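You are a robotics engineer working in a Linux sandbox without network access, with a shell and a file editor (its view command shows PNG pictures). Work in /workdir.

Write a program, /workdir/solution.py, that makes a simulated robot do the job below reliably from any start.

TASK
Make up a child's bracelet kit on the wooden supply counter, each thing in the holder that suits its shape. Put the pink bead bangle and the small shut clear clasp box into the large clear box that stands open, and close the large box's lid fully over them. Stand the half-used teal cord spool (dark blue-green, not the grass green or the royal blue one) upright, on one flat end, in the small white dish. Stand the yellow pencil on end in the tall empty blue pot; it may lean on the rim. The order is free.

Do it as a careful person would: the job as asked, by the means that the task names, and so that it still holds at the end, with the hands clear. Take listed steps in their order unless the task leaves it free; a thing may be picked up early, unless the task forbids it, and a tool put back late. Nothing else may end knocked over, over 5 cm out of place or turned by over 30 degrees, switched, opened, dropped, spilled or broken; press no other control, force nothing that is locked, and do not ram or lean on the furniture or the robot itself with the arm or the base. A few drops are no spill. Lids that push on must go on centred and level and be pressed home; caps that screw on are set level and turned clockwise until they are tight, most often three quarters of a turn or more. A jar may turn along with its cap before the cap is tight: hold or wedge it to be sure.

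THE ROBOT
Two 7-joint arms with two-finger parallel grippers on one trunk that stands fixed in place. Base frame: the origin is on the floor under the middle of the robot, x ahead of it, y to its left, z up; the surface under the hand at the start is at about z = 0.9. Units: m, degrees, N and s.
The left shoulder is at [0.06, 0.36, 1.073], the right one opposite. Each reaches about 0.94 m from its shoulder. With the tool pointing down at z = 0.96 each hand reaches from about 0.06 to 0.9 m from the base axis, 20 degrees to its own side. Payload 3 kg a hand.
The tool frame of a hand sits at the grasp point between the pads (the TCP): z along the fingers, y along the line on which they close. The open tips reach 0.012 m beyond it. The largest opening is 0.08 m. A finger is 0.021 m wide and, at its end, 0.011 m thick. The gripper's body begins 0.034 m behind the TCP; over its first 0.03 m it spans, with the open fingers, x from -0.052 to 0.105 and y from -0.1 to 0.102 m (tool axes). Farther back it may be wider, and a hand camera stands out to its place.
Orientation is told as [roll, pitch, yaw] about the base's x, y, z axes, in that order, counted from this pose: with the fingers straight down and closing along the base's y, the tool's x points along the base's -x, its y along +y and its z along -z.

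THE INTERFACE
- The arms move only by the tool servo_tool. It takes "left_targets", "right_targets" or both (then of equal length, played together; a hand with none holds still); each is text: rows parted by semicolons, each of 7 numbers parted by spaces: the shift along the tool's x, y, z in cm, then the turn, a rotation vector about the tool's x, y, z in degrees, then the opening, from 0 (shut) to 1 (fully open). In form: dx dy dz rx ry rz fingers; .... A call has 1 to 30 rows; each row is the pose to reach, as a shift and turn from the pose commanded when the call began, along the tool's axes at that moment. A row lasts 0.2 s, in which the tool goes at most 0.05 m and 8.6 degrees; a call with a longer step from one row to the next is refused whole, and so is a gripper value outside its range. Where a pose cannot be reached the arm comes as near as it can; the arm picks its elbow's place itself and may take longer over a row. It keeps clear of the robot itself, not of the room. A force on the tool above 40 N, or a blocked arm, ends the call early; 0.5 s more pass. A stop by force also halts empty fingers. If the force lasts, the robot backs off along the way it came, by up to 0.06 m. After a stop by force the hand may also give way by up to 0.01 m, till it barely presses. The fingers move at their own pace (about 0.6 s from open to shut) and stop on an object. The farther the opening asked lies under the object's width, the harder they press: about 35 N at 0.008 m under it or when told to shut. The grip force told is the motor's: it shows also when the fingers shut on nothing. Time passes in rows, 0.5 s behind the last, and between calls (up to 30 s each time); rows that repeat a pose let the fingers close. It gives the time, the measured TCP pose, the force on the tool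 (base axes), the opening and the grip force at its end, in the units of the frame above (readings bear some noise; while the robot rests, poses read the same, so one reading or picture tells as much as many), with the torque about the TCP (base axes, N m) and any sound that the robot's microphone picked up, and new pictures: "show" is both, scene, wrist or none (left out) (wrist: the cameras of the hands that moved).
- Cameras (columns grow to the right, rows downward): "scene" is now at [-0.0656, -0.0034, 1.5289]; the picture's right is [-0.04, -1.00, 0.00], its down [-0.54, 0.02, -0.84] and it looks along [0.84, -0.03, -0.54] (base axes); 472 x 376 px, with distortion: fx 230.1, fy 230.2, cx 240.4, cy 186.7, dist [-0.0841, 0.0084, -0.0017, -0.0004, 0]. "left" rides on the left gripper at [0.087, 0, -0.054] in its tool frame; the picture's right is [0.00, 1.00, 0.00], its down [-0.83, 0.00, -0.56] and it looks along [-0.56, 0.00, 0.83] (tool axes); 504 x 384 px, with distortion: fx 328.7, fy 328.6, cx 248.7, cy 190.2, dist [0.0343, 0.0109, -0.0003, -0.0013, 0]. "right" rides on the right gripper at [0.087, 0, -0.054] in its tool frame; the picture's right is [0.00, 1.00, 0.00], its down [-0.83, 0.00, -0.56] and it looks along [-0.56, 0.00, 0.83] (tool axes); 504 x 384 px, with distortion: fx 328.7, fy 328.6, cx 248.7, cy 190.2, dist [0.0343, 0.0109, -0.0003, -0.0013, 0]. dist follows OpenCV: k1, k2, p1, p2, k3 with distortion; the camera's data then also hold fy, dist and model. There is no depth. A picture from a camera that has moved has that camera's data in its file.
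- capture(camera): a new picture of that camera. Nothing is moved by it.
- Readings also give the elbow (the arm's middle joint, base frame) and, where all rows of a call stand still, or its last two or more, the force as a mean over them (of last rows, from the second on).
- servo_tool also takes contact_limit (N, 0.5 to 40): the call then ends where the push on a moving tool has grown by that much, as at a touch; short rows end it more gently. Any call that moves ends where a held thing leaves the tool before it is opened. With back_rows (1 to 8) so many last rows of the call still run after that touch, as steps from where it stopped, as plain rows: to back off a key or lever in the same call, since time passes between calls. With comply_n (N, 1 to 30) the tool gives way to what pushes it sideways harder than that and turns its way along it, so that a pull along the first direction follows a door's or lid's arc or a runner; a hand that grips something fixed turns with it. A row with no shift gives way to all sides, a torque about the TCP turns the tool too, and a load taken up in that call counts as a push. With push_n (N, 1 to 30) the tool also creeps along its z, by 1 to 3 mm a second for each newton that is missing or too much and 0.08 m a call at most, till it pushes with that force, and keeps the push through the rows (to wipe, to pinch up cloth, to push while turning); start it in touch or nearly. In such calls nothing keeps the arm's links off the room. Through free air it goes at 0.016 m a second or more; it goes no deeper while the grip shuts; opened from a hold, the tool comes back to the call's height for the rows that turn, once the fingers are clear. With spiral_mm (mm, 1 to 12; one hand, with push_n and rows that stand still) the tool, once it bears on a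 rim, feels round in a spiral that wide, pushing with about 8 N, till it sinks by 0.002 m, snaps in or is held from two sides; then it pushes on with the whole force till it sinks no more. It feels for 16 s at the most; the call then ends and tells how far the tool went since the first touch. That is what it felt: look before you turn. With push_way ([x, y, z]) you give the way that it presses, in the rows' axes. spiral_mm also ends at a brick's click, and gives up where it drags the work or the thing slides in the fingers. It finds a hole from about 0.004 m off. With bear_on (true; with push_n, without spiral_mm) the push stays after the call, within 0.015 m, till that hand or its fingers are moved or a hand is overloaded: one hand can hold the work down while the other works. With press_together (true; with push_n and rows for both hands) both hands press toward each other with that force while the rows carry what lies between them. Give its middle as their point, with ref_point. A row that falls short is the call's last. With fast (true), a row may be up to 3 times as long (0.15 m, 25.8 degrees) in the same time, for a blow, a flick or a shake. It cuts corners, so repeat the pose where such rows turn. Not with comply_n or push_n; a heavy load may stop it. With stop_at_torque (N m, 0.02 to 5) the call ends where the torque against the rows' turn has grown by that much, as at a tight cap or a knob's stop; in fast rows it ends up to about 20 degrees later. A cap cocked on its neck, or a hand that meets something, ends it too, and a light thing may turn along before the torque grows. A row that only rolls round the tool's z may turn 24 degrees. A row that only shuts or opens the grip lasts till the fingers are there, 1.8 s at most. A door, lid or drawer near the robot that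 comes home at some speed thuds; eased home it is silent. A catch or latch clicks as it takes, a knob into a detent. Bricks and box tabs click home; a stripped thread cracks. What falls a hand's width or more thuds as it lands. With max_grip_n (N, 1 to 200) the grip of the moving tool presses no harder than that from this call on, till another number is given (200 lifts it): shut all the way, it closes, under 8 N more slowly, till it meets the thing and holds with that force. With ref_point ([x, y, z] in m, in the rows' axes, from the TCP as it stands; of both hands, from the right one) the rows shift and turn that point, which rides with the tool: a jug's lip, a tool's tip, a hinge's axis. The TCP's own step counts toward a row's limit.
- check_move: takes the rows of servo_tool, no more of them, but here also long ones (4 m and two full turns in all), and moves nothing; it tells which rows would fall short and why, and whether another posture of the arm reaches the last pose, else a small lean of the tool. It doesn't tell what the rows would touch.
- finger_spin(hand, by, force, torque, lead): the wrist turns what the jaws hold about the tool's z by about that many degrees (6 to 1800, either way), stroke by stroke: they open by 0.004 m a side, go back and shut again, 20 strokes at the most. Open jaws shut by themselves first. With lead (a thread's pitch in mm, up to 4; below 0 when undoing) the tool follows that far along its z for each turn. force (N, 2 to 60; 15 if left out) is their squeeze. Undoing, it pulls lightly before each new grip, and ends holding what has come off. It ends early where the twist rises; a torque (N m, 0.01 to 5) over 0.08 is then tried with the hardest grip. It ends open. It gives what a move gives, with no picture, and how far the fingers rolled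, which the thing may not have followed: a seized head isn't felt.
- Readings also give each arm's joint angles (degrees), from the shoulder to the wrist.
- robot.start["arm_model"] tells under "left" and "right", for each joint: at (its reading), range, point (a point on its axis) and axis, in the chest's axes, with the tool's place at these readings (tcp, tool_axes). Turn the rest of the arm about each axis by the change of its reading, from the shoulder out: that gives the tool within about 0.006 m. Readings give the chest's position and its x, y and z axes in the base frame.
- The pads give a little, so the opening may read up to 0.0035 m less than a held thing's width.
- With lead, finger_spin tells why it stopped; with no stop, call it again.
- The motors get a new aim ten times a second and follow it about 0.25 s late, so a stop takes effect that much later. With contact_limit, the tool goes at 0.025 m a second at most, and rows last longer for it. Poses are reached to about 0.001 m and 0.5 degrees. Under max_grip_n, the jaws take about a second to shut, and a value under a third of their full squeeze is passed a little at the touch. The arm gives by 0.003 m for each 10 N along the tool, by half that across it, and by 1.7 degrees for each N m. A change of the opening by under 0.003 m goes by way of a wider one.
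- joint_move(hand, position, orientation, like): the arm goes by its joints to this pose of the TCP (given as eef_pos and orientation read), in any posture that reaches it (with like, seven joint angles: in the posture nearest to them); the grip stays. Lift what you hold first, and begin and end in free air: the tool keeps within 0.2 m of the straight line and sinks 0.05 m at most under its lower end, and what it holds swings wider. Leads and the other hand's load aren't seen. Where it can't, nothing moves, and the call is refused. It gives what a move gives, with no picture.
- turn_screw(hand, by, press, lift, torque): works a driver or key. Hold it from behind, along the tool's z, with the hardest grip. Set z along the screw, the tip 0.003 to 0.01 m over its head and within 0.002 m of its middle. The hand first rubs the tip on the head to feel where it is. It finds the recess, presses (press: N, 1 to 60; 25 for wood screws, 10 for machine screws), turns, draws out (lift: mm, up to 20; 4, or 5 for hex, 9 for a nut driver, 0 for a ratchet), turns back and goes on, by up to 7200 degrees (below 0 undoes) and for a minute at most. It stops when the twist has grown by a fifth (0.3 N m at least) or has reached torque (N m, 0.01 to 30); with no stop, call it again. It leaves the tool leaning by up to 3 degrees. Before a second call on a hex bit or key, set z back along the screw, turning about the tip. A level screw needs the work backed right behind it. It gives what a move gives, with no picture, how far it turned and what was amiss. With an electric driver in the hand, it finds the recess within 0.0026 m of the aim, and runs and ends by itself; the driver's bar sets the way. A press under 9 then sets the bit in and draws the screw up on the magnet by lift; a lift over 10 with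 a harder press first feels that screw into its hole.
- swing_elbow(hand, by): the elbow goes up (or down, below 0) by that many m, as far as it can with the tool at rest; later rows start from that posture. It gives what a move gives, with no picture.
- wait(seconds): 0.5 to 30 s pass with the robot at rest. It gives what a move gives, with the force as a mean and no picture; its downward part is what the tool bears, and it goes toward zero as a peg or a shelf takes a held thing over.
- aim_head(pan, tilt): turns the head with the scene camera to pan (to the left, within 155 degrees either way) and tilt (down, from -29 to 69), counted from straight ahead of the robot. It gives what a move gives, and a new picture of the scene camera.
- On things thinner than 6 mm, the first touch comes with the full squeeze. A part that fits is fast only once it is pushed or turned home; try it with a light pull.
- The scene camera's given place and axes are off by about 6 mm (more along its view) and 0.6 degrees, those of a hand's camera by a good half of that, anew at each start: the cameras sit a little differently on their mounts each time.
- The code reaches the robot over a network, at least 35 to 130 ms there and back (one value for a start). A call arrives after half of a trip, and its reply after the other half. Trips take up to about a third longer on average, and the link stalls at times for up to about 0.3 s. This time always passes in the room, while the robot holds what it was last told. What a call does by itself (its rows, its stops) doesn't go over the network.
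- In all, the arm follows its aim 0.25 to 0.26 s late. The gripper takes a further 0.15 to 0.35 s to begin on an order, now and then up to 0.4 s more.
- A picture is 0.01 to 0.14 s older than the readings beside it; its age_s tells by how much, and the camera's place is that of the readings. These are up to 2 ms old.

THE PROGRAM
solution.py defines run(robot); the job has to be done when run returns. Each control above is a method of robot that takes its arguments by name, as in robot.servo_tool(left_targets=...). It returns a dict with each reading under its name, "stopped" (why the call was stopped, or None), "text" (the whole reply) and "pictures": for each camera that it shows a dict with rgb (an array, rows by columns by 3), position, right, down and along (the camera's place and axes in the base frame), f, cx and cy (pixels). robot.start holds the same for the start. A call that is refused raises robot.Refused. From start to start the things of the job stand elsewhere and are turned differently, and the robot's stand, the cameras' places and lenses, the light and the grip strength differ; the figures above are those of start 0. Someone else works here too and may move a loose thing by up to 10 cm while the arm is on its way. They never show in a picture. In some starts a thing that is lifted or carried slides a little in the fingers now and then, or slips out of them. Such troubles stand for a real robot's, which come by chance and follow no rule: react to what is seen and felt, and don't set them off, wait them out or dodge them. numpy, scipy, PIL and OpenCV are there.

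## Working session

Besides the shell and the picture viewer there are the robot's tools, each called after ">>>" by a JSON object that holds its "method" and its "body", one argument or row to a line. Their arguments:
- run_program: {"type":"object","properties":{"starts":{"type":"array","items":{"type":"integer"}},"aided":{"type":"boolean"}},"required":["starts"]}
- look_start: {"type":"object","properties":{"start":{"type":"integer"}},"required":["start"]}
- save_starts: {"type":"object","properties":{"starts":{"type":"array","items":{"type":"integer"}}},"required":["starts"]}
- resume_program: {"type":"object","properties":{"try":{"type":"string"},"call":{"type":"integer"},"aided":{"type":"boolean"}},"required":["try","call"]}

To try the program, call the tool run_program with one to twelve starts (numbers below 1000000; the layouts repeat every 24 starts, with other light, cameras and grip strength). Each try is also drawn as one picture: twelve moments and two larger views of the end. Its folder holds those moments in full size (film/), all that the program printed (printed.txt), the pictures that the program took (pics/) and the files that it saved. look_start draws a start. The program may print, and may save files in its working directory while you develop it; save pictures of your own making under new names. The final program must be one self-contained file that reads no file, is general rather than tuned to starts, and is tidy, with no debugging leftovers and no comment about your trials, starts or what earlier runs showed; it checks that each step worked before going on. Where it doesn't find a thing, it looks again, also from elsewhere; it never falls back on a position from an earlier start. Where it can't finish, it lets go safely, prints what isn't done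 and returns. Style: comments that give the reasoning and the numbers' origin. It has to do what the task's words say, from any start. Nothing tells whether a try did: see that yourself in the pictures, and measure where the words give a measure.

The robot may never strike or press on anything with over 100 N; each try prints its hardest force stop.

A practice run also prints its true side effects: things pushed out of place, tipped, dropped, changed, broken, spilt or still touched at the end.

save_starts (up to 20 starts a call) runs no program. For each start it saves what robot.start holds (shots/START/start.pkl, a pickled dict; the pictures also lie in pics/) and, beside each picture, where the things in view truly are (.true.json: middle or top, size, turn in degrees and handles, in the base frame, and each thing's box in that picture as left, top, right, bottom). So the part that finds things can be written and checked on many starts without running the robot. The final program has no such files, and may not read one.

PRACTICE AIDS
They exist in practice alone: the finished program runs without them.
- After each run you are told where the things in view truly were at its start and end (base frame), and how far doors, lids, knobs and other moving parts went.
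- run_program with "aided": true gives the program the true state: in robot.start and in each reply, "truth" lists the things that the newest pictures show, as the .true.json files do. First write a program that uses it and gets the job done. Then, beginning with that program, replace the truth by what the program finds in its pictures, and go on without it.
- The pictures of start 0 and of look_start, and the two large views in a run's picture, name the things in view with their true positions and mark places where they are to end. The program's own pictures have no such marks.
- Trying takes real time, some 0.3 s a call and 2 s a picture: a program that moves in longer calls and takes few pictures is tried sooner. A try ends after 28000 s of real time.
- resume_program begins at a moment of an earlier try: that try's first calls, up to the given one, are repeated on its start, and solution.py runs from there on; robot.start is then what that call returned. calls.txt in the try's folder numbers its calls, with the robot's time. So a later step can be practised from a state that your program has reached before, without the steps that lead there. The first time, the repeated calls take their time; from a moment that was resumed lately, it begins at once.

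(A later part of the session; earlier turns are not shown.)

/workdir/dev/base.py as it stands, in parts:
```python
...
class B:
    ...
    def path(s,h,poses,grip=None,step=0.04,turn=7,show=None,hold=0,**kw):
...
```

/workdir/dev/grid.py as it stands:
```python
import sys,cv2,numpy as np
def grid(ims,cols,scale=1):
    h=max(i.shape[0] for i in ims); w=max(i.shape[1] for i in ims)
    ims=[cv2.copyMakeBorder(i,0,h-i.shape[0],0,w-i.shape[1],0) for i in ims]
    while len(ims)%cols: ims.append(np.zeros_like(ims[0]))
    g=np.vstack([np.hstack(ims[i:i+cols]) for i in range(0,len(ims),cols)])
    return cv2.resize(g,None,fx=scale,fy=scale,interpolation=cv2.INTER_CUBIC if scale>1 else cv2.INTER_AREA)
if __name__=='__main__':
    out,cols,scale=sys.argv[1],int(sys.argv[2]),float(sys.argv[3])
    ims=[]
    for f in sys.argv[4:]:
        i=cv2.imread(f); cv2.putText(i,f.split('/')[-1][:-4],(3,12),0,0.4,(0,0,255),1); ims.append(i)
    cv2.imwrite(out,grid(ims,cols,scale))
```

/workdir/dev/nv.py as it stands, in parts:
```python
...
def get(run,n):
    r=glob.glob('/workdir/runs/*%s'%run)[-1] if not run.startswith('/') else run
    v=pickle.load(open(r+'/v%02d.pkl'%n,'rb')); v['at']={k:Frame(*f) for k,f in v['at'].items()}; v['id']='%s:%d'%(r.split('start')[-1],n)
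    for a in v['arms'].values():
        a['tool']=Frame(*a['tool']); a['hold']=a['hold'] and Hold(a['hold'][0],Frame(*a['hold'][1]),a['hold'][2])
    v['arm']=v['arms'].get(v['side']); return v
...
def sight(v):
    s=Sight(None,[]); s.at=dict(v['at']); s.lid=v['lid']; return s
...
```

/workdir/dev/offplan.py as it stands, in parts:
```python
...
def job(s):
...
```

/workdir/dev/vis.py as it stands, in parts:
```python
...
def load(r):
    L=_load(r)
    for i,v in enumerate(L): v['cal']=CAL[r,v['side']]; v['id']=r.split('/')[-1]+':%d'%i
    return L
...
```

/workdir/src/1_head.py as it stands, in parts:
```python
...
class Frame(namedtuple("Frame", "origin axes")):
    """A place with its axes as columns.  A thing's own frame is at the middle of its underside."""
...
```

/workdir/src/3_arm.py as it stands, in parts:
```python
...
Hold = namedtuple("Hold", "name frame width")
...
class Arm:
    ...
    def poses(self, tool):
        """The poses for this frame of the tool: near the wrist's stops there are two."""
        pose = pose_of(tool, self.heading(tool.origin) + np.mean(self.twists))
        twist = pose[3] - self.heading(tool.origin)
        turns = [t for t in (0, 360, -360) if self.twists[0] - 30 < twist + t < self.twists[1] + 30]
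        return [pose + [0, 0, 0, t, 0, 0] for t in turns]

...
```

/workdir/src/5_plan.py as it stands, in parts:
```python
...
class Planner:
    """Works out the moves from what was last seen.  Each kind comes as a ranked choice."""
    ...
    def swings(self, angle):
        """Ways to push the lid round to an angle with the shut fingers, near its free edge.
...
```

```bash
cd /workdir; cat src/6_job.py; cat dev/patch.py
```

```text
# ------------------------------------------------------------------------------ the job

STEPS = {"clasp": "the clasp box is not in the large box", "bangle": "the bangle is not in the large box",
         "lid": "the large box is not shut", "spool": "the spool does not stand in the dish",
         "pencil": "the pencil does not stand in the pot"}
# From 0.35 m over these places the hands' cameras have the whole counter in view, most of it twice.
SURVEY = {"right": ((0.42, -0.40), (0.55, -0.40), (0.58, -0.14), (0.42, -0.14)),
          "left": ((0.42, 0.30), (0.56, 0.24), (0.46, 0.04))}


class Job:
    def __init__(self, robot):
        self.robot = robot
        self.arms = [Arm(robot, "right"), Arm(robot, "left")]
        self.sight = Sight(robot, self.arms)
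        self.planner = Planner(self.sight, self.arms)
        self.at = self.sight.at
        self.turns = itertools.cycle((0, 20, -20))      # each survey looks from other angles
        self.pressed = False                            # the lid was felt to be home

    # ---- moving about

    def travel(self, arm, pose, opening=None):
        """Goes to a pose by a clear way; tells whether it arrived."""
        way = self.planner.route(arm, pose, opening or 0.0, detours=100)
        return bool(way) and arm.follow(way, opening)

    def withdraw(self, arm):
        """Goes back as it came, out of a tight place, until there is a clear way on."""
        while arm.trail and not self.planner.route(arm, arm.home):
            arm.move([arm.trail.pop()])

    def park(self, arm):
        for _ in range(3):
            if apart(arm.aim, arm.home) > 0.03:
                self.withdraw(arm)
                self.travel(arm, arm.home)

    def use(self, arm):
        """Takes the other arm out of this one's way."""
        for other in self.arms:
            if other is not arm:
                self.park(other)

    def first(self, choices):
        """The first (option, way) that the robot's own check lets pass."""
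        for option, way in choices:
            self.use(option.arm)
            if option.arm.reaches(way + option.poses[1:]):
                return option, way
        return None, None

    # ---- looking

    def survey(self):
        turn, shots = next(self.turns), []
        for arm in self.arms:
            self.use(arm)
            self.withdraw(arm)
            for x, y in SURVEY[arm.side]:
                if self.travel(arm, np.array([x, y, TABLE + 0.35, turn, 0, 0]), OPENING):
                    shots.append(self.sight.shoot(arm))
        for arm in self.arms:
            self.park(arm)
        if shots:
            self.sight.chart(shots)

    def look(self, arm, *names):
        """Renews the places of things from where the hand is; tells whether it saw them all."""
        views = [self.sight.view(self.sight.shoot(arm))]
        return all([self.sight.track(views, name) for name in names])

    def views_of(self, name, arms):
        """Yields ever more views of a thing's last place, each new one from another side."""
        views = []
        for arm in arms:
            # What has been moved may stand anywhere near: straight up is the safe way out.
            raised = shifted(arm.aim, (TABLE + 0.18 - arm.aim[2]) * UP)
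            if raised[2] > arm.aim[2] + 0.02 and self.planner.route(arm, raised) and arm.reaches([raised]):
                self.travel(arm, raised)
        for _ in range(3):
            option, way = self.first(self.planner.lookouts(arms, name, [view.eye for view in views]))
            if option and option.arm.follow(way):
                views.append(self.sight.view(self.sight.shoot(option.arm)))
                yield views

    def seek(self, name, arms):
        """Looks for a thing round its last place; tells whether it was found."""
        return any(self.sight.track(views[-1:], name) or (len(views) > 1 and self.sight.track(views, name))
                   for views in self.views_of(name, arms))

    def locate(self, name):
        """Makes sure of a thing's place, by as wide a search as it takes."""
        if name in self.sight.unsure and name in self.at:
            self.seek(name, self.arms)
        for _ in range(2):
            if not self.sight.knows(name):
                self.survey()
        return self.sight.knows(name)

    # ---- picking up

    def choose(self, name):
        """The best plan to bring a thing to its holder; failing that, to a stop on the way."""
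        for aside in (False, True):
            for plan, poses in self.planner.transfers(name, aside):
                self.use(plan.arm)
                if plan.arm.reaches(poses):
                    return plan
        return None

    def pick(self, plan):
        """Grips a thing and lifts it; tells whether it is held."""
        arm, grip, name = plan.arm, plan.grip, plan.grip.hold.name
        planned, cloud, pose = self.at[name], self.planner.cloud([name]), plan.pose
        if not self.travel(arm, plan.start, grip.opening):
            self.sight.unsure.add(name)
            return False
        # Someone may move the thing while the arm is on its way: it is looked at from 8 cm
        # and again with the fingertips just over it.  If it has gone far, the plan is void.
        for distance in (0.03, 0.022):
            if not (self.look(arm, name) and self.at[name].is_near(planned, 0.015, 12)):
                break
            pose = pose_of(self.at[name] @ planned.inverse @ frame_of(plan.pose), pose[3])
            if arm.clearance(pose, cloud, grip.opening) < 0.002 or not arm.move([backed(pose, distance)], stride=0.02):
                break
        else:
            if self.take(arm, grip, pose):
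                return True
            self.sight.unsure.add(name)
        arm.move([shifted(pose, plan.start[:3] - plan.pose[:3])], stride=0.02)
        if not self.sight.knows(name):
            self.look(arm, name)
        return False

    def take(self, arm, grip, pose):
        """Goes down the last bit, shuts the fingers and lifts."""
        hold = grip.hold
        # Flat things need the tips right down on the counter, which is felt for.
        met = arm.feel(pose if hold.name == "spool" else backed(pose, -0.006))
        if not met or arm.aim[2] < pose[2] + 0.003:
            if met:
                arm.move([shifted(arm.aim, 0.001 * UP)], rest=0)
            # The thing's height in the hand follows from where the hand has stopped.
            hold = hold._replace(frame=frame_of(shifted(pose, (arm.aim[2] - pose[2]) * UP)).inverse @ frame_of(pose) @ hold.frame)
            arm.grip(grip.force)
            # The pads give by up to 3.5 mm.
            if abs(arm.width - hold.width) < 0.0045:
                arm.hold = hold
                arm.move([shifted(arm.aim, 0.035 * UP)], stride=0.012)
                return self.still_holds(arm)
            arm.set_fingers(grip.opening)
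        self.planner.failed.append(pose)
        return False

    def still_holds(self, arm):
        hold = arm.hold
        if arm.width < hold.width - 0.005:
            print(f"The {hold.name} slipped out of the fingers.")
            arm.hold = None
            below = arm.tool @ hold.frame
            self.at[hold.name] = step(*below.origin[:2], TABLE, below.yaw * (hold.name in YAWS))
            self.sight.unsure.add(hold.name)
            arm.set_fingers(min(hold.width + 0.02, OPENING))
        return bool(arm.hold)

    # ---- setting down

    def put(self, arm, aside):
        """Brings the held thing to its holder, or to a stop, and lets go of it there."""
        name, checked = arm.hold.name, False
        for attempt in range(10):
            aside = aside or attempt >= 7 or not self.sight.knows(HOLDER[name])
            option, way = self.first(self.planner.carries(arm, aside))
            if not option:
                if aside:
                    self.withdraw(arm)
                aside = True
                continue
            # The hand only goes down from where it has just seen the holder and its load.
            ready = checked and apart(arm.aim, option.poses[0]) < 0.025
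            arrived = arm.move(way, stride=0.02) if ready else arm.follow(way)
            if not self.still_holds(arm):
                return
            checked = arrived and not ready and self.check(arm, aside)
            if arrived and ready and self.land(arm, *option.poses, aside):
                return
            if not self.still_holds(arm):
                return

    def check(self, arm, aside):
        """Looks at the held thing and its holder; tells whether the hand is still over that."""
        name, holder = arm.hold.name, HOLDER[arm.hold.name]
        if name == "pencil":
            # With the hand tipped over, only the head's camera has the pot in view.
            view = self.sight.head_view()
            self.sight.read_hold(arm, view)
        else:
            shot = self.sight.shoot(arm)
            view = self.sight.view(shot)
            self.sight.read_hold(arm, self.sight.view(shot._replace(load=[])))
        if aside or self.sight.track([view], holder):
            return True
        self.seek(holder, [arm])
        return False

    def land(self, arm, above, pose, aside):
        """Lowers the held thing till it bears and lets go; tells whether it did."""
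        name, holder = arm.hold.name, HOLDER[arm.hold.name]
        way = unit(above[:3] - pose[:3])
        if name == "pencil" and not aside:
            met = arm.feel(shifted(pose, 0.06 * way))
        else:
            met = not arm.move([shifted(pose, 0.045 * way)], stride=0.02, rest=0)
        if not met:
            arm.feel(shifted(pose, -0.004 * way))
        if arm.width < arm.hold.width - 0.005:
            return False
        # A thing that stops well short of its place has met a rim.
        landed = arm.aim[2] < pose[2] + {"spool": 0.008, "pencil": 0.02}.get(name, 0.022)
        if landed and name == "pencil" and not aside:
            before = self.at[holder]
            landed = self.sight.track([self.sight.head_view()], holder) and self.at[holder].is_near(before, 0.025, 1)
        if not landed:
            self.planner.failed.append(pose)
            arm.move([above], stride=0.02)
            return False
        arm.move([shifted(arm.aim, 0.001 * UP)], rest=0)
        hold, pose = arm.hold, arm.aim
        arm.set_fingers(min(arm.width + (0.03 if name == "pencil" else 0.008), OPENING))
        arm.hold = None
        left = frame_of(pose) @ hold.frame
        floor = TABLE if aside else TABLE + {"box": BOX_FLOOR, "dish": DISH_FLOOR, "pot": 0}[holder]
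        self.at[name] = step(*left.place(HALF[name][2] * UP)[:2], floor, left.yaw * (name in YAWS))
        self.sight.unsure.add(name)
        if name == "pencil" and not aside:
            arm.move([backed(pose, 0.06)], stride=0.015)
        else:
            arm.move([shifted(pose, 0.022 * UP), above], stride=0.012)
            self.look(arm, *[holder] * (not aside), name)
        self.withdraw(arm)
        return True

    def make_room(self):
        """Slides the clasp box to its end of the large box, so that the bangle lies beside it."""
        if not self.sight.is_in("clasp") or self.planner.room("clasp") >= 0.019:
            return
        option, way = self.first(self.planner.shoves())
        if not option:
            return
        arm, (above, behind, end) = option.arm, option.poses
        if not arm.follow(way):
            return
        arm.set_fingers(0.0)
        before = self.at["clasp"]
        if self.look(arm, "box", "clasp") and self.at["clasp"].is_near(before, 0.004, 5):
            if not arm.feel(behind):
                arm.feel(end, 4.0)
                pushed = unit(end[:3] - behind[:3])
                self.at["clasp"] = step(*pushed * max((arm.aim - behind)[:3] @ pushed - 0.008, 0)) @ before
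                arm.move([shifted(arm.aim, -0.008 * pushed)], rest=0)
            arm.move([shifted(arm.aim, 0.06 * UP)], stride=0.02)
            self.look(arm, "box", "clasp")
        self.withdraw(arm)

    def bring(self, name):
        """Takes a thing to its holder, and again as often as it is seen not to be there."""
        for _ in range(10):
            if not (self.locate(HOLDER[name]) and self.locate(name)) or self.sight.is_in(name):
                return
            if HOLDER[name] == "box" and self.sight.lid < 60:
                return
            if HOLDER[name] == "box" and self.planner.lid_is_in_the_way():
                self.swing_lid(WIDE)
            if name == "bangle":
                self.make_room()
            plan = self.choose(name)
            if not plan:
                return
            if self.pick(plan):
                self.put(plan.arm, plan.aside)
            if plan.arm.hold:
                self.let_go(plan.arm)

    def let_go(self, arm):
        """The last resort with a load: straight down till it bears."""
        lowest = (arm.tool @ arm.hold.frame).place(hull(arm.hold.name))[:, 2].min()
        pose, name = arm.aim, arm.hold.name
        arm.feel(shifted(pose, (TABLE - lowest) * UP))
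        self.at[name] = step(*(arm.tool @ arm.hold.frame).origin[:2], TABLE)
        self.sight.unsure.add(name)
        arm.set_fingers(min(arm.width + 0.01, OPENING))
        arm.hold = None
        arm.move([pose], stride=0.02)

    # ---- the lid

    def swing_lid(self, angle):
        """Pushes the lid wide open, or tips it over, follows it down and presses it home."""
        option, way = self.first(self.planner.swings(angle))
        if not option:
            return
        arm, planned, (_, beside, *arc) = option.arm, self.at["box"], option.poses
        if not (arm.follow(way, 0.0) and self.look(arm, "box") and self.at["box"].is_near(planned, 0.008, 5)):
            return
        # The lid yields to under 1 N; 5 N mean that something else is in the way.
        if not arm.feel(beside) and arm.move(arc, stride=0.005, rest=0, contact_limit=5.0):
            self.sight.lid = angle
            if angle < WIDE:
                met = arm.feel(shifted(arm.aim, -0.04 * UP), 6.0)
                lowest = arm.tool.place(corners(*hand_boxes(0.0)[0]))[:, 2].min()
                self.pressed = met and abs(lowest - TABLE - BOX[2] - LID_T) < 0.005
        if self.sight.lid != WIDE and not self.pressed:
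            self.planner.failed.append(beside)
        arm.move([backed(arm.aim, 0.04)], stride=0.015)
        for views in self.views_of("box", [arm]):
            if self.sight.read_lid(views[-1:]) or (self.sight.track(views[-1:], "box") and self.sight.read_lid(views[-1:])):
                break

    def shut_lid(self):
        for _ in range(4):
            if self.is_done("clasp") and self.is_done("bangle") and not self.is_done("lid") and self.locate("box"):
                self.swing_lid(min(self.sight.lid, 10))

    # ---- all of it

    def is_done(self, step_name):
        if step_name == "lid":
            return self.pressed and self.sight.lid < 8
        return self.sight.is_in(step_name)

    def work(self):
        # Tilted 40 degrees, the head has the counter in the middle of its view.
        self.robot.aim_head(pan=0, tilt=40)
        self.survey()
        # What could not be done may be possible once the other things are out of the way.
        for name in list(STEPS) * 2:
            try:
                self.shut_lid() if name == "lid" else self.bring(name)
            except self.robot.Refused as refusal:
                print(f"A move was refused: {refusal}")
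                for arm in self.arms:
                    if arm.hold:
                        self.let_go(arm)
        for arm in self.arms:
            self.park(arm)
        missing = [text for name, text in STEPS.items() if not self.is_done(name)]
        print("Not done: " + "; ".join(missing) + "." if missing else "The kit is made up.")


def run(robot):
    Job(robot).work()


# ======== DEV ONLY: logging; the program itself never reads the truth ========
import pickle, time, traceback
np.set_printoptions(precision=3, suppress=True, linewidth=200)
TN={'box':'card box','clasp':'clasp box','bangle':'bead bangle','spool':'half-used cord spool','dish':'sorting dish','pencil':'pencil','pot':'spare tool pot'}
class D: T={}; now=[]; n=0; t=0; calls=0; lob=0; depth=0
def log(*a): print('%3d %3.0f'%(D.calls,D.t),' '*D.depth,*a,file=open('log.txt','a'))
class Spy:
    def __init__(s,r): s.r=r; s.start=r.start; s.Refused=r.Refused; s.upd(r.start)
    def upd(s,o):
        D.t=o.get('t',D.t)
        if o.get('truth'):
            D.now=[t['name'] for t in o['truth']]
            for t in o['truth']:
                old=D.T.get(t['name'])
                if old and t['name'] not in('lobster clasp','cord spool','bead','bead tub') and 'size' in t and np.linalg.norm(np.subtract(old['centre'],t['centre']))>0.004 and not any(a.hold and TN[a.hold.name]==t['name'] for a in D.job.arms): log('~~',t['name'],old['centre'],t['centre'],t['yaw'],t['tilt'])
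                D.T[t['name']]=t
            lob=[t['tilt'] for t in o['truth'] if t['name']=='lobster clasp']
            if lob and max(lob)>25 and not D.lob: D.lob=1; log('LOBSTER',lob)
    def __getattr__(s,k):
        def f(**kw):
            D.calls+=1
            try: o=getattr(s.r,k)(**kw)
            except s.r.Refused as e: log('REFUSED',k,e); raise
            s.upd(o)
            if k=='servo_tool':
                if o['stopped'] and 'contact_limit' not in kw: log('STOP',o['stopped'][:150])
                if 'out of reach' in o['text']: log('OUT OF REACH')
            if k=='check_move' and 'every row is in reach' not in o['text']: log('check_move:',o['text'][:160].replace('\n',' '))
            for l in o['text'].split('\n'):
                if 'sound' in l or 'hear' in l: log('SOUND',l[:120])
            if k=='capture':
                c=kw['camera']; D.n+=1
                pickle.dump(dict(pic=o['pictures'][c],side=c,T=dict(D.T),now=D.now,at={n:tuple(f) for n,f in D.job.at.items()},lid=D.job.sight.lid,mounts=D.job.sight.mounts,head_shift=D.job.sight.head_shift,
                    arms={a.side:dict(aim=a.aim,tool=tuple(a.tool),width=a.width,hold=a.hold and (a.hold.name,tuple(a.hold.frame),a.hold.width),hidden=a.bodies() if c=='scene' else a.fingers()) for a in D.job.arms}),open('v%02d.pkl'%D.n,'wb'))
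            return o
        return f
def err(name,f):
    t=D.T.get(TN.get(name))
    if not t: return '%s yaw %.0f'%(f.origin,f.yaw)
    h=HALF[name][2] if name in HALF else 0
    e=(f.place([0,0,h])-t['centre'])[:2]*1000; a=wrap(f.yaw-t['yaw'],180) if name in YAWS else 0
    return '%serr %.0f %.0f °%.0f tilt %.0f/%d'%('!! ' if np.hypot(*e)>10 or (abs(a)>6 and name!='pencil') else '',*e,a,f.tilt,t['tilt'])
def spy(cls,name,before=None,after=None):
    f=getattr(cls,name)
    def g(s,*a,**k):
        t=time.process_time()
        if before: log(name,before(s,*a,**k))
        D.depth+=1
        try: r=f(s,*a,**k)
        finally: D.depth-=1
        if after:
            x=after(s,r,*a,**k); dt=time.process_time()-t
            if x is not None: log(name,'->',x,'cpu %.0f'%dt if dt>6 else '')
        return r
    setattr(cls,name,g)
_plain=is_plain
def is_plain(found,least=0.8):
    D.fit='%.2f(%.2f)'%found[1:]; D.fits=getattr(D,'fits',[])+[D.fit]; return _plain(found,least)
def fits():
    x=' '.join(getattr(D,'fits',[])); D.fits=[]; return x
spy(Sight,'track',after=lambda s,r,v,n:'v%d %s %s %s %s'%(D.n,n,r,fits(),err(n,s.at[n]) if r else 'LOST'))
spy(Sight,'find',after=lambda s,r,v,n,a:'v%d %s %s %s %s'%(D.n,n,r,fits(),err(n,s.at[n]) if r else 'LOST'))
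spy(Sight,'chart',after=lambda s,r,v:'lid %s head %s %s '%(s.lid,s.head_shift*1000,fits())+' '.join('%s %s'%(n,s.at[n].origin[:2]) for n in LANDMARKS))
spy(Sight,'read_lid',after=lambda s,r,v:'v%d %s %s %s true %s'%(D.n,r,s.lid,fits(),D.T.get('card box lid',{}).get('now')))
def held(s,r,arm,*a):
    o=D.hold.frame; n=arm.hold.frame
    return 'v%d %s slide %s turn %s %s'%(D.n,fits(),(1000*(n.place(HALF[arm.hold.name][2]*UP)-o.place(HALF[arm.hold.name][2]*UP))).round(),rotvec(n.axes@o.axes.T).round(),err(arm.hold.name,arm.tool@n))
spy(Sight,'read_hold',after=held)
def took(s,r,arm,grip,pose):
    D.hold=arm.hold; return '%s w %.4f'%(r,arm.width)
spy(Job,'take',after=took)
spy(Job,'choose',after=lambda s,p,n:'%s NOPLAN'%n if not p else '%s %s %s %s'%(n,p.arm.side,'ASIDE'*p.aside,p.pose))
spy(Job,'land',before=lambda s,arm,above,pose,aside:'%s %s'%(pose,'ASIDE'*aside),after=lambda s,r,*a:r)
spy(Job,'seek',before=lambda s,n,a:n)
spy(Job,'survey',before=lambda s:'')
spy(Job,'let_go',before=lambda s,a:'!!')
spy(Job,'swing_lid',before=lambda s,a:a,after=lambda s,r,a:'pressed %s lid %s'%(s.pressed,s.sight.lid))
spy(Job,'make_room',after=lambda s,r:'room %.3f'%s.planner.room('clasp') if s.sight.is_in('clasp') else 'clasp not in')
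spy(Job,'first',after=lambda s,r,c:'NONE' if not r[0] else None)
spy(Job,'travel',after=lambda s,r,a,p,*k:None if r else '%s FAILED %s'%(a.side,p))
spy(Job,'still_holds',after=lambda s,r,a:None if r else 'SLIP at %s'%a.aim)
spy(Arm,'feel',after=lambda s,r,p,*k:'%s left %.1f mm'%(r,1000*np.linalg.norm(s.aim[:3]-p[:3])))
spy(Job,'bring',after=lambda s,r,n:None if s.is_done(n) else '!! %s NOT DONE'%n)
def run(robot):
    D.job=Job(Spy(robot)); t=time.process_time()
    try: D.job.work()
    except Exception: log(traceback.format_exc()); raise
    log('END cpu %.0f'%(time.process_time()-t))
```

```bash
cd /workdir; cat runs/015_start59/log.txt | cut -c1-190; cat dev/nv.py; cat dev/offplan.py
```

```text
  1   1  survey 
 19  25    find -> v8 box True 0.92(1.02) err 1 -0 °-1 tilt 0/0 
 19  25    find -> v8 dish True 1.09(1.01) err -0 -2 °0 tilt 0/0 
 19  25    find -> v8 pot True 1.08(1.00) err 3 1 °0 tilt 0/0 
 19  25    find -> v8 clasp True 0.97(1.01) err 1 1 °-0 tilt 0/0 
 19  25    find -> v8 bangle True 1.04(1.01) err -0 0 °0 tilt 0/0 
 19  25    find -> v8 spool True 1.14(1.00) err 1 -0 °0 tilt 0/0 
 19  25    find -> v8 pencil True 1.08(1.00) 1.09(1.01) err 3 1 °-1 tilt 0/0 
 19  25   chart -> lid 102 head [-13.414 -12.256   0.   ] 1.09(0.95) jar [0.902 0.21 ] bottle [ 0.924 -0.335] lamp [ 0.994 -0.708] cpu 17
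 20  25   choose -> clasp right ASIDE [ 0.695 -0.213  0.913 29.872  0.     0.   ] 
 22  49   track -> v9 clasp True 1.24(0.97) err -0 0 °-1 tilt 0/0 
 24  51   track -> v10 clasp True 1.28(0.97) err -0 0 °-1 tilt 0/0 
 26  55    feel -> True left 5.3 mm 
 29  60   take -> True w 0.0677 
 32  63   read_hold -> v11 1.22(0.86) slide [0. 0. 0.] turn [0. 0. 0.] err -0 2 °-1 tilt 0/0 
 34  66   land [ 0.62  -0.16   0.913 90.403  0.     0.   ] ASIDE
 36  70    feel -> True left 4.0 mm 
 40  75    track -> v12 clasp True 1.25(0.97) err 0 1 °0 tilt 0/0 
 40  75   land -> True 
 41  75   choose -> clasp right  [ 0.619 -0.161  0.913  1.374  0.     0.   ] cpu 7
 43  87   track -> v13 clasp True 1.24(0.97) err 0 1 °0 tilt 0/0 
 45  89   track -> v14 clasp True 1.26(0.97) err -0 1 °-0 tilt 0/0 
 47  93    feel -> True left 5.6 mm 
 50 100   take -> True w 0.0452 
 53 103   read_hold -> v15 1.24(0.95) slide [0. 0. 0.] turn [0. 0. 0.] err -0 -1 °-0 tilt 0/0 
 53 103   track -> v15 box True 1.18(0.61) err -0 0 °-1 tilt 0/0 
 55 105   land [ 0.789 -0.126  0.915  0.253  0.     0.   ] 
 57 110    feel -> True left 4.1 mm 
 61 114    track -> v16 box True 1.16(0.62) err -0 0 °-1 tilt 0/0 
 61 114    track -> v16 clasp True 1.25(0.97) err -0 1 °-1 tilt 0/0 
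 61 114   land -> True 
 65 122    track -> v17 box True 1.19(0.65) err 0 0 °-0 tilt 0/0 
 65 122    track -> v17 clasp True 1.24(0.97) err 1 0 °-1 tilt 0/0 
 66 126    feel -> False left 0.7 mm 
 67 130     ~~ clasp box [0.79, -0.125, 0.906] [0.79, -0.087, 0.906] 0.0 0
 67 130    feel -> False left 0.5 mm 
 70 132    track -> v18 box True 1.14(0.68) err -0 0 °-1 tilt 0/0 
 70 132    track -> v18 clasp True 1.24(0.97) err -0 0 °0 tilt 0/0 
 70 132   make_room -> room 0.025 
 71 132   choose -> bangle right  [ 0.677 -0.311  0.913  0.     0.     0.   ] 
 73 138   track -> v19 bangle True 1.08(0.97) err 1 -1 °0 tilt 0/0 
 75 139   track -> v20 bangle True 1.07(0.97) err 1 -1 °0 tilt 0/0 
 77 143    feel -> True left 4.9 mm 
 80 149   take -> True w 0.0090 
 83 154   read_hold -> v21 1.02(0.95) slide [0. 0. 0.] turn [0. 0. 0.] err -0 -2 °0 tilt 0/0 
 83 154   track -> v21 box True 1.10(0.68) err -0 0 °-1 tilt 0/0 
 85 156   land [ 0.788 -0.138  0.915 -0.039  0.     0.   ] 
 87 161    feel -> True left 3.3 mm 
 91 166    track -> v22 box True 1.15(0.68) err -0 -0 °-1 tilt 0/0 
 91 166    track -> v22 bangle True 1.07(0.97) err 2 3 °0 tilt 0/0 
 91 166   land -> True 
 91 166  swing_lid 10
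 91 166   first -> NONE 
 91 166  swing_lid -> pressed False lid 102 
 91 166  swing_lid 10
 91 166   first -> NONE 
 91 166  swing_lid -> pressed False lid 102 
 91 166  swing_lid 10
 91 166   first -> NONE 
 91 166  swing_lid -> pressed False lid 102 
 91 166  swing_lid 10
 91 166   first -> NONE 
 91 166  swing_lid -> pressed False lid 102 
 93 179   choose -> spool left  [  0.614   0.091   0.944  30.     11.    -19.053] 
 95 183   track -> v23 spool True 1.14(0.93) err -0 -1 °0 tilt 0/0 
 97 184   track -> v24 spool True 1.10(0.93) err -1 -1 °0 tilt 0/0 
 99 188    feel -> False left 0.9 mm 
101 193   take -> True w 0.0477 
104 198   read_hold -> v25 1.14(0.93) slide [0. 0. 0.] turn [0. 0. 0.] err -1 0 °0 tilt 0/0 
104 198   track -> v25 dish True 1.09(0.85) err -0 0 °0 tilt 0/0 
106 200   land [  0.856   0.054   0.948 -12.     -4.574 -21.519] 
108 205    feel -> True left 4.4 mm 
112 209    track -> v26 dish True 0.99(0.86) err 0 -0 °0 tilt 0/0 
112 209    track -> v26 spool True 1.09(0.93) err -0 0 °0 tilt 0/0 
112 209   land -> True 
113 209   choose -> pencil left  [  0.536   0.17    0.916 -97.556  23.792  -3.156] 
115 216   track -> v27 pencil True 1.09(0.79) err 1 -1 °-0 tilt 0/0 
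117 218   track -> v28 pencil True 1.08(0.79) err 1 0 °-1 tilt 0/0 
119 222    feel -> True left 5.3 mm 
122 227   take -> True w 0.0067 
126 233   read_hold -> v29 1.18(0.97) slide [0. 0. 0.] turn [0. 0. 0.] err 1 0 °0 tilt 88/92 
126 233   track -> v29 pot True 1.09(0.95) err 0 4 °0 tilt 0/0 
128 235   land [  0.632   0.252   1.047 -87.125 -66.158 -17.158] 
129 240    feel -> False left 0.6 mm 
130 245    feel -> True left 4.6 mm 
131 245    track -> v30 pot True 1.09(0.93) err 4 1 °0 tilt 0/0 
134 249   land -> True 
134 249   seek pencil
137 252     find -> v31 pencil True 0.17(0.97) 0.97(0.84) 0.76(0.97) 0.63(0.95) 1.05(0.97) !! err -21 -117 °74 tilt 28/92 
137 252    track -> v31 pencil True  !! err -21 -117 °74 tilt 28/92 
139 258   choose -> pencil right ASIDE [  0.627   0.163   0.948  71.623  11.146 -25.979] 
141 263    find -> v32 pencil False 0.27(0.80) 1.02(0.93) 0.84(0.94) LOST 
141 263   track -> v32 pencil False  LOST 
143 264    find -> v33 pencil True 0.26(0.80) 1.03(0.93) 0.85(0.95) !! err 6 18 °-74 tilt 75/92 
143 264   track -> v33 pencil True  !! err 6 18 °-74 tilt 75/92 
143 264  swing_lid 10
143 264   first -> NONE 
143 264  swing_lid -> pressed False lid 102 
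143 264  swing_lid 10
143 264   first -> NONE 
143 264  swing_lid -> pressed False lid 102 
143 264  swing_lid 10
143 264   first -> NONE 
143 264  swing_lid -> pressed False lid 102 
143 264  swing_lid 10
143 264   first -> NONE 
143 264  swing_lid -> pressed False lid 102 
144 278  END cpu 73
import sys,time,os,pickle,glob; sys.path.insert(0,'/workdir/dev')
from grid import grid
exec(''.join(open('/workdir/src/'+f).read() for f in sorted(os.listdir('/workdir/src')) if f[0] in '123456'))
np.set_printoptions(precision=3,suppress=True,linewidth=200)
TN={'box':'card box','clasp':'clasp box','bangle':'bead bangle','spool':'half-used cord spool','dish':'sorting dish','pencil':'pencil','pot':'spare tool pot'}
def get(run,n):
    r=glob.glob('/workdir/runs/*%s'%run)[-1] if not run.startswith('/') else run
    v=pickle.load(open(r+'/v%02d.pkl'%n,'rb')); v['at']={k:Frame(*f) for k,f in v['at'].items()}; v['id']='%s:%d'%(r.split('start')[-1],n)
    for a in v['arms'].values():
        a['tool']=Frame(*a['tool']); a['hold']=a['hold'] and Hold(a['hold'][0],Frame(*a['hold'][1]),a['hold'][2])
    v['arm']=v['arms'].get(v['side']); return v
def every(pat):
    for r in sorted(glob.glob('/workdir/runs/'+pat)):
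        for f in sorted(glob.glob(r+'/v*.pkl')): yield get(r,int(f.split('/v')[-1][:-4]))
def view(v,load=True):
    if v['side']=='scene': return View(v['pic'],[b for a in v['arms'].values() for b in a['hidden']],v['head_shift'])
    a=v['arm']; H=list(a['hidden'])
    if load and a['hold'] and a['hold'].name in('clasp','spool'): H.append((a['tool']@a['hold'].frame).place(hull(a['hold'].name)))
    m=v['mounts'][v['side']]
    return View(v['pic'],H,a['tool'].axes@np.median(m,0) if m else 0)
def truth(v,n):
    t=v['T'][TN[n]]; return step(*t['centre'][:2],t['foot_top_z'][0],t['yaw'] if n in YAWS else 0)
def sight(v):
    s=Sight(None,[]); s.at=dict(v['at']); s.lid=v['lid']; return s
def draw(V,shape=(),frame=None,im=None,col=None,text=None):
    if im is None:
        im=np.ascontiguousarray(V.camera['rgb'][...,::-1]).copy(); im[~V.open]=im[~V.open]*.7
    for k,p in enumerate(moved(shape,frame)):
        c,r,a=V.pixels(p.points); a=V.sample(p,0,1)[1]>0
        for x,y in zip(c[a],r[a]): cv2.circle(im,(int(x+.5),int(y+.5)),1,col or [(0,0,255),(0,160,0),(255,0,0),(0,0,0),(255,0,255),(0,200,200)][k%6],-1)
    if text: cv2.putText(im,text,(3,14),0,.5,(0,0,255),1)
    return im
def parts(Vs,shape,frame,slack=0):
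    out=[]
    for p in moved(shape,frame):
        val,seen=sum(V.sample(p,slack,np.linalg.norm(V.eye-frame.origin)) for V in Vs)
        out.append(val.sum()/seen.sum() if seen.sum()>2 else np.nan)
    return np.array(out)
def save(ims,cols,scale=1): cv2.imwrite('/workdir/dev/g.png',grid(ims,cols,scale))
if __name__=='__main__':
    ims=[]
    for n in eval(sys.argv[2]):
        try: v=get(sys.argv[1],n)
        except FileNotFoundError: break
        ims.append(draw(view(v),text=v['id']))
    save(ims,int(sys.argv[3]) if len(sys.argv)>3 else 3,float(sys.argv[4]) if len(sys.argv)>4 else 1)
import sys,pickle,json,time,numpy as np,os
sys.path.insert(0,'/workdir/dev')
exec(''.join(open('/workdir/src/'+f).read() for f in sorted(os.listdir('/workdir/src')) if f[0] in '123456'))
np.set_printoptions(precision=2,suppress=True,linewidth=200)
TN={'box':'card box','clasp':'clasp box','bangle':'bead bangle','spool':'half-used cord spool','dish':'sorting dish','pencil':'pencil','pot':'spare tool pot'}
OFF={0:(0,0),1:(.05,0),2:(0,-.05),3:(.05,0),4:(0,0),5:(.05,.05),6:(.1,0),7:(0,0),8:(.05,0),9:(.1,0),10:(.05,0),11:(.1,0),12:(0,0),13:(.05,0),14:(.05,0),15:(.05,-.05),16:(.1,0),17:(0,.05),18:(.05,.05),19:(.05,-.05),20:(0,.05),21:(.05,0),22:(0,0),23:(.05,-.05)}
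class R: pass
Arm.reaches=lambda s,p:True
Job.use=lambda s,a:None
def job(s):
    r=R(); r.start=pickle.load(open(f'/workdir/shots/{s}/start.pkl','rb')); th={}
    for c in ['scene','left','right']:
        for t in json.load(open(f'/workdir/shots/{s}/pics/000_{c}.true.json'))['things']: th[t['name']]=t
    j=Job(r); off=np.array(OFF[s])
    for n,t in TN.items(): j.at[n]=step(*th[t]['centre'][:2],TABLE,th[t]['yaw'] if n in YAWS else 0)
    j.at['bottle']=step(*(off+[.82,-.34]),TABLE,10); j.at['jar']=step(*(off+[0.8,0.21]),TABLE); j.at['lamp']=step(*(off+[0.89,-0.71]),TABLE)
    j.sight.lid=100; g=ground(COUNTER)[...,:2]-off
    j.sight.wood=(g[...,0]>.41)&(g[...,1]>-.47)&(g[...,1]<.36)
    for a in j.arms: a.aim=a.home.copy()
    return j
def sim(j):
    out=''; t=time.time()
    if j.planner.lid_is_in_the_way():
        o,way=j.first(j.planner.swings(WIDE)); out+=' WIDE %s'%('%s%.1f'%(o.arm.side[0],o.cost) if o else 'NONE')
        if o: j.sight.lid=WIDE
    out+=' t=%.0f'%(time.time()-t)
    for n in ('clasp','shove','bangle','lid','spool','pencil'):
        t=time.time()
        if n in('shove','lid'):
            if not j.sight.is_in('clasp'): continue
            o,way=j.first(j.planner.shoves() if n=='shove' else j.planner.swings(10))
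            out+=' | %s %s'%(n,'%s%.1f'%(o.arm.side[0],o.cost) if o else 'NONE')
            if n=='lid': j.sight.lid=0
            elif o: j.at['clasp']=step(*(o.poses[2]-o.poses[1])[:3]*(1-.008/np.linalg.norm((o.poses[2]-o.poses[1])[:3])))@j.at['clasp']
        else:
            out+=' | '+n
            for k in range(3):
                p=j.choose(n)
                if not p: out+=' NOPLAN'; break
                a=p.arm; a.hold=p.grip.hold; a.aim=shifted(p.pose,.035*UP); a.reading=dict(a.reading); a.reading[a.side+'_grip_width']=a.hold.width
                o,way=j.first(j.planner.carries(a,p.aside))
                if not o: out+=' NOCARRY'; a.hold=None; a.aim=a.home.copy(); break
                out+=' %s%s%s%.1f h%.0f'%(a.side[0],'A'*p.aside,'',o.cost,100*(max(q[2] for q in way)-TABLE))
                f=frame_of(o.poses[1])@a.hold.frame
                j.at[n]=f if n=='pencil' else step(*f.place(HALF[n][2]*UP)[:2],TABLE+.002*(not p.aside),f.yaw*(n in YAWS)); a.hold=None; a.aim=o.poses[0]
                if not p.aside: break
                a.aim=a.home.copy()
            if not j.sight.is_in(n): out+=' NOTIN'
            if n!='clasp':
                for a in j.arms: a.aim=a.home.copy()
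        if time.time()-t>5: out+=' t=%.0f'%(time.time()-t)
    return out
if __name__=='__main__':
  for s in map(int,sys.argv[1:]): print(s,sim(job(s)),flush=True)
```

```bash
cd /workdir; cat > dev/rep.py <<'E'
# rebuild a Job from a saved view
import sys; sys.path.insert(0,'/workdir/dev')
from offplan import *
import nv
def jobat(run,n):
    v=nv.get(run,n); s=int(v['id'].split(':')[0])%24
    j=job(s)
    for k,f in v['at'].items(): j.at[k]=Frame(*f)
    j.sight.lid=v['lid']
    for a in j.arms:
        a.aim=v['arms'][a.side]['aim'].copy(); h=v['arms'][a.side]['hold']; a.hold=h and Hold(h[0],Frame(*h[1]),h[2])
        a.reading=dict(a.reading); a.reading[a.side+'_grip_width']=v['arms'][a.side]['width']
    return j
E
cat > dev/t.py <<'E'
from rep import *
j=jobat('start59',22)
print({k:(f.origin,round(f.yaw)) for k,f in j.at.items()},j.sight.lid)
import itertools
Planner.routed=lambda s,o:list(itertools.islice(o,12))
print(len(j.planner.swings(10)))
for o in j.planner.swings(10): print(o.cost,o.arm.side,o.poses[0])
j2=job(11); print({k:(f.origin,round(f.yaw)) for k,f in j2.at.items()})
for lid in (98,100,102,104):
  j.sight.lid=lid; print(lid,[(round(o.cost,1),o.poses[1]) for o in j.planner.swings(10)][:2])
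E
cd dev; OMP_NUM_THREADS=1 python3 t.py
```

```text
{'box': (array([ 0.799, -0.134,  0.9  ]), -90), 'clasp': (array([ 0.79 , -0.087,  0.902]), 0), 'bangle': (array([ 0.788, -0.168,  0.902]), 0), 'spool': (array([0.614, 0.091, 0.9  ]), 0), 'dish': (array([0.856, 0.052, 0.9  ]), 0), 'pencil': (array([0.544, 0.229, 0.9  ]), 82), 'pot': (array([0.691, 0.237, 0.9  ]), 0), 'bottle': (array([ 0.924, -0.335,  0.9  ]), 8), 'jar': (array([0.902, 0.21 , 0.9  ]), 0), 'lamp': (array([ 0.994, -0.708,  0.9  ]), 0)} 102
0
{'box': (array([ 0.799, -0.134,  0.9  ]), -89), 'clasp': (array([ 0.694, -0.214,  0.9  ]), -60), 'bangle': (array([ 0.677, -0.34 ,  0.9  ]), 0), 'spool': (array([0.613, 0.091, 0.9  ]), 0), 'dish': (array([0.856, 0.054, 0.9  ]), 0), 'pencil': (array([0.541, 0.228, 0.9  ]), 83), 'pot': (array([0.688, 0.236, 0.9  ]), 0), 'bottle': (array([ 0.92, -0.34,  0.9 ]), 10), 'jar': (array([0.9 , 0.21, 0.9 ]), 0), 'lamp': (array([ 0.99, -0.71,  0.9 ]), 0)}
98 [(np.float64(9.6), array([  0.897,  -0.135,   1.041,  -2.994,   7.02 , -22.951])), (np.float64(9.7), array([  0.897,  -0.135,   1.041,  17.006,   7.02 , -22.951]))]
100 [(np.float64(9.9), array([  0.901,  -0.135,   1.04 ,  -2.994,   7.02 , -22.951])), (np.float64(10.7), array([  0.901,  -0.135,   1.04 , 177.006,   7.02 , -22.951]))]
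102 []
104 []
```

```bash
cd /workdir; ls runs/015_start59; for s in 57 49; do echo == $s; cat runs/015_start$s/log.txt | cut -c1-170 | grep -v "track -> v[0-9]* [a-z]* True [0-9.()]* err" | grep -v "feel ->"; done
```

```text
calls.txt
film
film.png
log.txt
pics
printed.txt
solution.py
v01.pkl
v02.pkl
v03.pkl
v04.pkl
v05.pkl
v06.pkl
v07.pkl
v08.pkl
v09.pkl
v10.pkl
v11.pkl
v12.pkl
v13.pkl
v14.pkl
v15.pkl
v16.pkl
v17.pkl
v18.pkl
v19.pkl
v20.pkl
v21.pkl
v22.pkl
v23.pkl
v24.pkl
v25.pkl
v26.pkl
v27.pkl
v28.pkl
v29.pkl
v30.pkl
v31.pkl
v32.pkl
v33.pkl
== 57
  1   1  survey 
 19  26    find -> v8 box True 1.01(1.01) err -0 -0 °0 tilt 0/0 
 19  26    find -> v8 dish True 1.04(1.01) err -4 -0 °0 tilt 0/0 
 19  26    find -> v8 pot True 1.07(1.00) err 1 1 °0 tilt 0/0 
 19  26    find -> v8 clasp True 0.94(1.00) err 1 -0 °0 tilt 0/0 
 19  26    find -> v8 bangle True 1.08(1.01) err 0 1 °0 tilt 0/0 
 19  26    find -> v8 spool True 1.10(1.01) err 0 2 °0 tilt 0/0 
 19  26    find -> v8 pencil True 1.07(1.00) 1.08(1.01) err -1 1 °1 tilt 0/0 
 19  26   chart -> lid 100 head [-17.88   -3.156   0.   ] 1.09(0.94) jar [0.903 0.212] bottle [ 0.925 -0.334] lamp [ 1.018 -0.72 ] cpu 15
 20  26   choose -> clasp right ASIDE [  0.894  -0.575   0.917 189.401   5.064 -30.584] 
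 30  64   take -> True w 0.0677 
 34  74   read_hold -> v11 1.29(0.94) slide [-3. -1.  2.] turn [0. 2. 0.] err 1 -0 °-0 tilt 2/3 
 36  76   land [  0.619  -0.122   0.92   92.168 -29.469  -0.994] ASIDE
 42  86   land -> True 
 43  86   choose -> clasp right  [  0.62   -0.121   0.913 182.16    0.      0.   ] cpu 10
 52 114   take -> True w 0.0448 
 56 124   read_hold -> v15 1.24(0.95) slide [-0. -0.  5.] turn [0. 5. 0.] err 1 0 °-0 tilt 5/4 
 58 126   land [  0.75   -0.312   0.92  182.525  -0.395   4.653] 
 64 136   land -> True 
 70 152     ~~ clasp box [0.748, -0.313, 0.906] [0.747, -0.274, 0.906] -178.0 0
 74 156   make_room -> room 0.023 
 75 156   choose -> bangle right  [ 0.566 -0.296  0.913 15.     0.     0.   ] 
 85 180   take -> True w 0.0095 
 89 190   read_hold -> v21 1.06(0.95) slide [0. 0. 0.] turn [0. 0. 0.] err 0 -2 °0 tilt 0/1 
 91 192   land [  0.75   -0.323   0.915 182.33    0.      0.   ] 
 98 204   land -> True 
 98 204  swing_lid 10
104 222   SOUND heard: thud
111 230   read_lid -> v24 True 0 1.38(0.97) 1.38(0.97) true -0.0 
111 230  swing_lid -> pressed True lid 0 
112 230   choose -> spool right  [  0.717  -0.      0.944 165.    -10.87  -40.569] 
120 245   take -> True w 0.0479 
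123 248   read_hold -> v27 1.04(0.54) slide [0. 0. 0.] turn [0. 0. 0.] err 1 -0 °0 tilt 0/0 
125 250   land [  0.929  -0.183   0.948 156.    -17.083 -38.369] 
131 260   land -> True 
134 272   choose -> pencil left  [  0.568   0.071   0.916 -90.31   24.     -0.13 ] 
143 287   take -> True w 0.0065 
145 290   STOP stopped in row 9 (left hand): the held thing left the tool; the commanded pose is now the measured one
146 292   still_holds -> SLIP at [  0.567   0.07    1.112 -89.778  -6.589  -6.447] 
146 292   seek pencil
150 294   choose -> pencil left  [  0.571   0.063   0.916 -92.012  23.985  -0.843] 
159 310   take -> True w 0.0066 
163 318   read_hold -> v34 1.16(0.97) slide [0. 0. 0.] turn [0. 0. 0.] err 1 1 °1 tilt 88/92 
165 320   land [  0.63    0.218   1.047 -87.125 -66.158 -17.158] 
171 335   land -> True 
171 335   seek pencil
174 338     find -> v36 pencil True 0.17(0.97) 1.01(0.75) 0.82(0.97) !! err -18 -132 °72 tilt 0/93 
174 338    track -> v36 pencil True  !! err -18 -132 °72 tilt 0/93 
175 338   choose -> pencil left  [   0.601    0.017    0.916 -109.      22.692   -7.814] 
176 345    ~~ pencil [0.638, 0.206, 0.988] [0.683, 0.188, 0.969] 96.0 48
177 345    find -> v37 pencil False 0.20(0.78) 0.00(0.00) 0.92(0.46) 0.87(0.48) 0.89(0.46) 1.01(0.40) 0.86(0.46) 1.01(0.39) 0.00(0.00) 0.00(0.00) LOST 
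177 345   track -> v37 pencil False  LOST 
179 347    find -> v38 pencil False 0.20(0.78) 0.00(0.00) 0.92(0.46) 0.88(0.48) 1.01(0.40) 0.86(0.46) 1.01(0.39) 0.00(0.00) 0.00(0.00) 0.00(0.00) LOST 
179 347   track -> v38 pencil False  LOST 
179 347   seek pencil
184 351     find -> v39 pencil True 0.14(0.97) 0.98(0.58) 1.03(0.95) err 3 -6 °-6 tilt 49/48 
185 356  END cpu 74
== 49
  1   1  survey 
 19  25    find -> v8 box True 0.94(1.02) err 3 -1 °1 tilt 0/0 
 19  25    find -> v8 dish True 1.08(1.01) err 2 -2 °0 tilt 0/0 
 19  25    find -> v8 pot True 1.07(1.00) err 0 -2 °0 tilt 0/0 
 19  25    find -> v8 clasp True 1.12(1.01) err 3 -1 °-0 tilt 0/0 
 19  25    find -> v8 bangle True 1.09(1.01) err 4 1 °0 tilt 0/0 
 19  25    find -> v8 spool True 1.15(0.99) err 3 -1 °0 tilt 0/0 
 19  25    find -> v8 pencil True 1.08(0.99) 1.09(1.01) err 2 -0 °1 tilt 0/0 
 19  25   chart -> lid 100 head [-0.638 -7.45   0.   ] 1.07(0.95) jar [0.852 0.209] bottle [ 0.878 -0.337] lamp [ 0.947 -0.714] cpu 17
 19  25   swing_lid 126
 28  60    read_lid -> v10 True 122 1.06(0.97) 1.06(0.97) true 122.9 
 28  60   swing_lid -> pressed False lid 122 
 29  60   choose -> clasp right  [  0.581  -0.202   0.913 148.84    0.      0.   ] cpu 10
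 39  88   take -> True w 0.0448 
 43  96   read_hold -> v13 1.27(0.90) slide [0. 0. 0.] turn [0. 0. 0.] err -0 0 °0 tilt 12/12 
 45  98   land [  0.861  -0.125   0.921 185.269   1.102 -11.949] 
 51 107   land -> True 
 57 119     ~~ clasp box [0.863, -0.124, 0.906] [0.86, -0.086, 0.906] -175.0 0
 60 121   make_room -> room 0.024 
 61 121   choose -> bangle right  [ 0.634 -0.358  0.915 60.    -8.66   5.   ] 
 71 143   take -> True w 0.0097 
 75 153   read_hold -> v19 1.02(0.94) slide [0. 0. 0.] turn [0. 0. 0.] err -1 -2 °0 tilt 4/4 
 77 155   land [  0.864  -0.136   0.919 185.233   1.277 -13.942] 
 83 165   land -> True 
 83 165  swing_lid 10
 89 186   SOUND heard: thud
 96 193   read_lid -> v22 True 2 1.39(0.97) 1.39(0.97) true -0.0 
 96 193  swing_lid -> pressed True lid 2 
 97 193   choose -> spool right  [ 0.57  -0.053  0.944 45.     0.     0.   ] 
105 210   take -> True w 0.0476 
108 213   read_hold -> v25 1.12(0.87) slide [0. 0. 0.] turn [0. 0. 0.] err -0 0 °0 tilt 0/2 
110 215   land [ 0.728 -0.117  0.948 48.     0.     0.   ] 
116 225   land -> True 
118 232   choose -> pencil left  [   0.482    0.15     0.916 -105.941   23.077   -6.592] 
127 247   take -> True w 0.0066 
131 254   read_hold -> v29 1.05(0.97) slide [  8.  -4. -15.] turn [ 4. 16. -2.] err -3 -3 °6 tilt 76/73 
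134 256   read_hold -> v30 1.13(0.97) slide [  8.  -4. -15.] turn [ 4. 16. -2.] err -2 -4 °-11 tilt 88/88 
136 258   land [  0.634   0.276   1.047 -89.229 -81.607 -21.554] 
142 273   land -> True 
142 273   seek pencil
147 277     find -> v32 pencil True 0.17(0.97) 1.01(0.75) 0.94(0.97) !! err -20 -123 °59 tilt 0/88 
147 277    track -> v32 pencil True  !! err -20 -123 °59 tilt 0/88 
148 277   choose -> pencil left  [   0.603    0.087    0.916 -110.493   22.481   -8.402] 
149 284    ~~ pencil [0.644, 0.267, 0.987] [0.683, 0.253, 0.969] 59.0 48
150 284    find -> v33 pencil False 0.19(0.78) 0.00(0.00) 0.99(0.46) 1.01(0.40) 1.01(0.40) 1.01(0.40) 1.01(0.40) 0.00(0.00) 0.00(0.00) 0.00(0.00) LOST 
150 284   track -> v33 pencil False  LOST 
152 286    find -> v34 pencil False 0.20(0.78) 0.00(0.00) 1.03(0.45) 0.97(0.44) 1.01(0.40) 1.01(0.40) 1.01(0.40) 1.01(0.40) 0.00(0.00) 0.00(0.00) LOST 
152 286   track -> v34 pencil False  LOST 
152 286   seek pencil
157 290     find -> v35 pencil True 0.47(0.97) 1.01(0.59) 1.02(0.97) err -3 -4 °1 tilt 49/48 
158 295  END cpu 60
```

```bash
cd /workdir; cat > dev/t.py <<'E'
import glob,pickle,numpy as np
for r in sorted(glob.glob('/workdir/runs/01[0-9]*')):
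    fs=sorted(glob.glob(r+'/v*.pkl'))
    if not fs: continue
    try:
        v=pickle.load(open(fs[-1],'rb'))
        T=v['T'] if 'T' in v else None
        p=T['pencil']; q=T['spare tool pot']
        print(r[-12:],np.round(np.subtract(p['centre'],q['centre'])*1000),p['centre'][2],p['tilt'],p['yaw'])
    except Exception as e: print(r,repr(e),list(v) if isinstance(v,dict) else type(v))
E
python3 dev/t.py; grep -c . runs/015_start57/calls.txt; grep -n -i "force\|stop" runs/015_start57/calls.txt | cut -c1-260 | head -40
```

```text
s/010_start0 [44. -6. 30.] 0.985 102 -160.0
s/010_start3 [-30. -32.  31.] 0.986 72 -134.0
/011_start25 [-14.   2.  13.] 0.968 110 -6.0
/011_start26 [45. -1. 32.] 0.987 94 -180.0
/011_start28 [44.  0. 31.] 0.986 93 -1.0
/011_start29 [ -2. -14.  14.] 0.969 49 87.0
/011_start30 [-173. -158.  -51.] 0.904 0 134.0
/011_start31 [ -9. -11.  13.] 0.968 47 51.0
/011_start32 [ 0. 46. 33.] 0.988 76 90.0
/011_start33 [-116.  -73.  -51.] 0.904 0 89.0
/012_start25 [-8. 11. 13.] 0.968 120 -56.0
/012_start30 [-34. -32.  33.] 0.988 99 -143.0
/012_start33 [-47.   1.  33.] 0.988 93 -2.0
/012_start34 [ 80. -21. -51.] 0.904 54 111.0
/012_start35 [-47.   2.  33.] 0.988 89 13.0
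/012_start36 [ 2. 15. 14.] 0.969 48 -88.0
/012_start37 [ 3. 47. 33.] 0.988 76 -96.0
/012_start38 [-47.   1.  34.] 0.989 93 178.0
/012_start39 [-33. -33.  33.] 0.988 101 -135.0
/012_start40 [-47.  -1.  33.] 0.988 96 3.0
/014_start48 [-46.   0.  32.] 0.987 77 3.0
/014_start61 [33. 32. 33.] 0.988 93 -133.0
/015_start49 [ -6. -13.  14.] 0.969 48 59.0
/015_start52 [-33. -33.  32.] 0.987 97 38.0
/015_start57 [ -2. -15.  14.] 0.969 48 96.0
/015_start59 [-47.   4.  33.] 0.988 92 1.0
/015_start60 [ 1. 14. 13.] 0.968 50 -100.0
/015_start68 [-46.   1.  32.] 0.987 105 167.0
185
```

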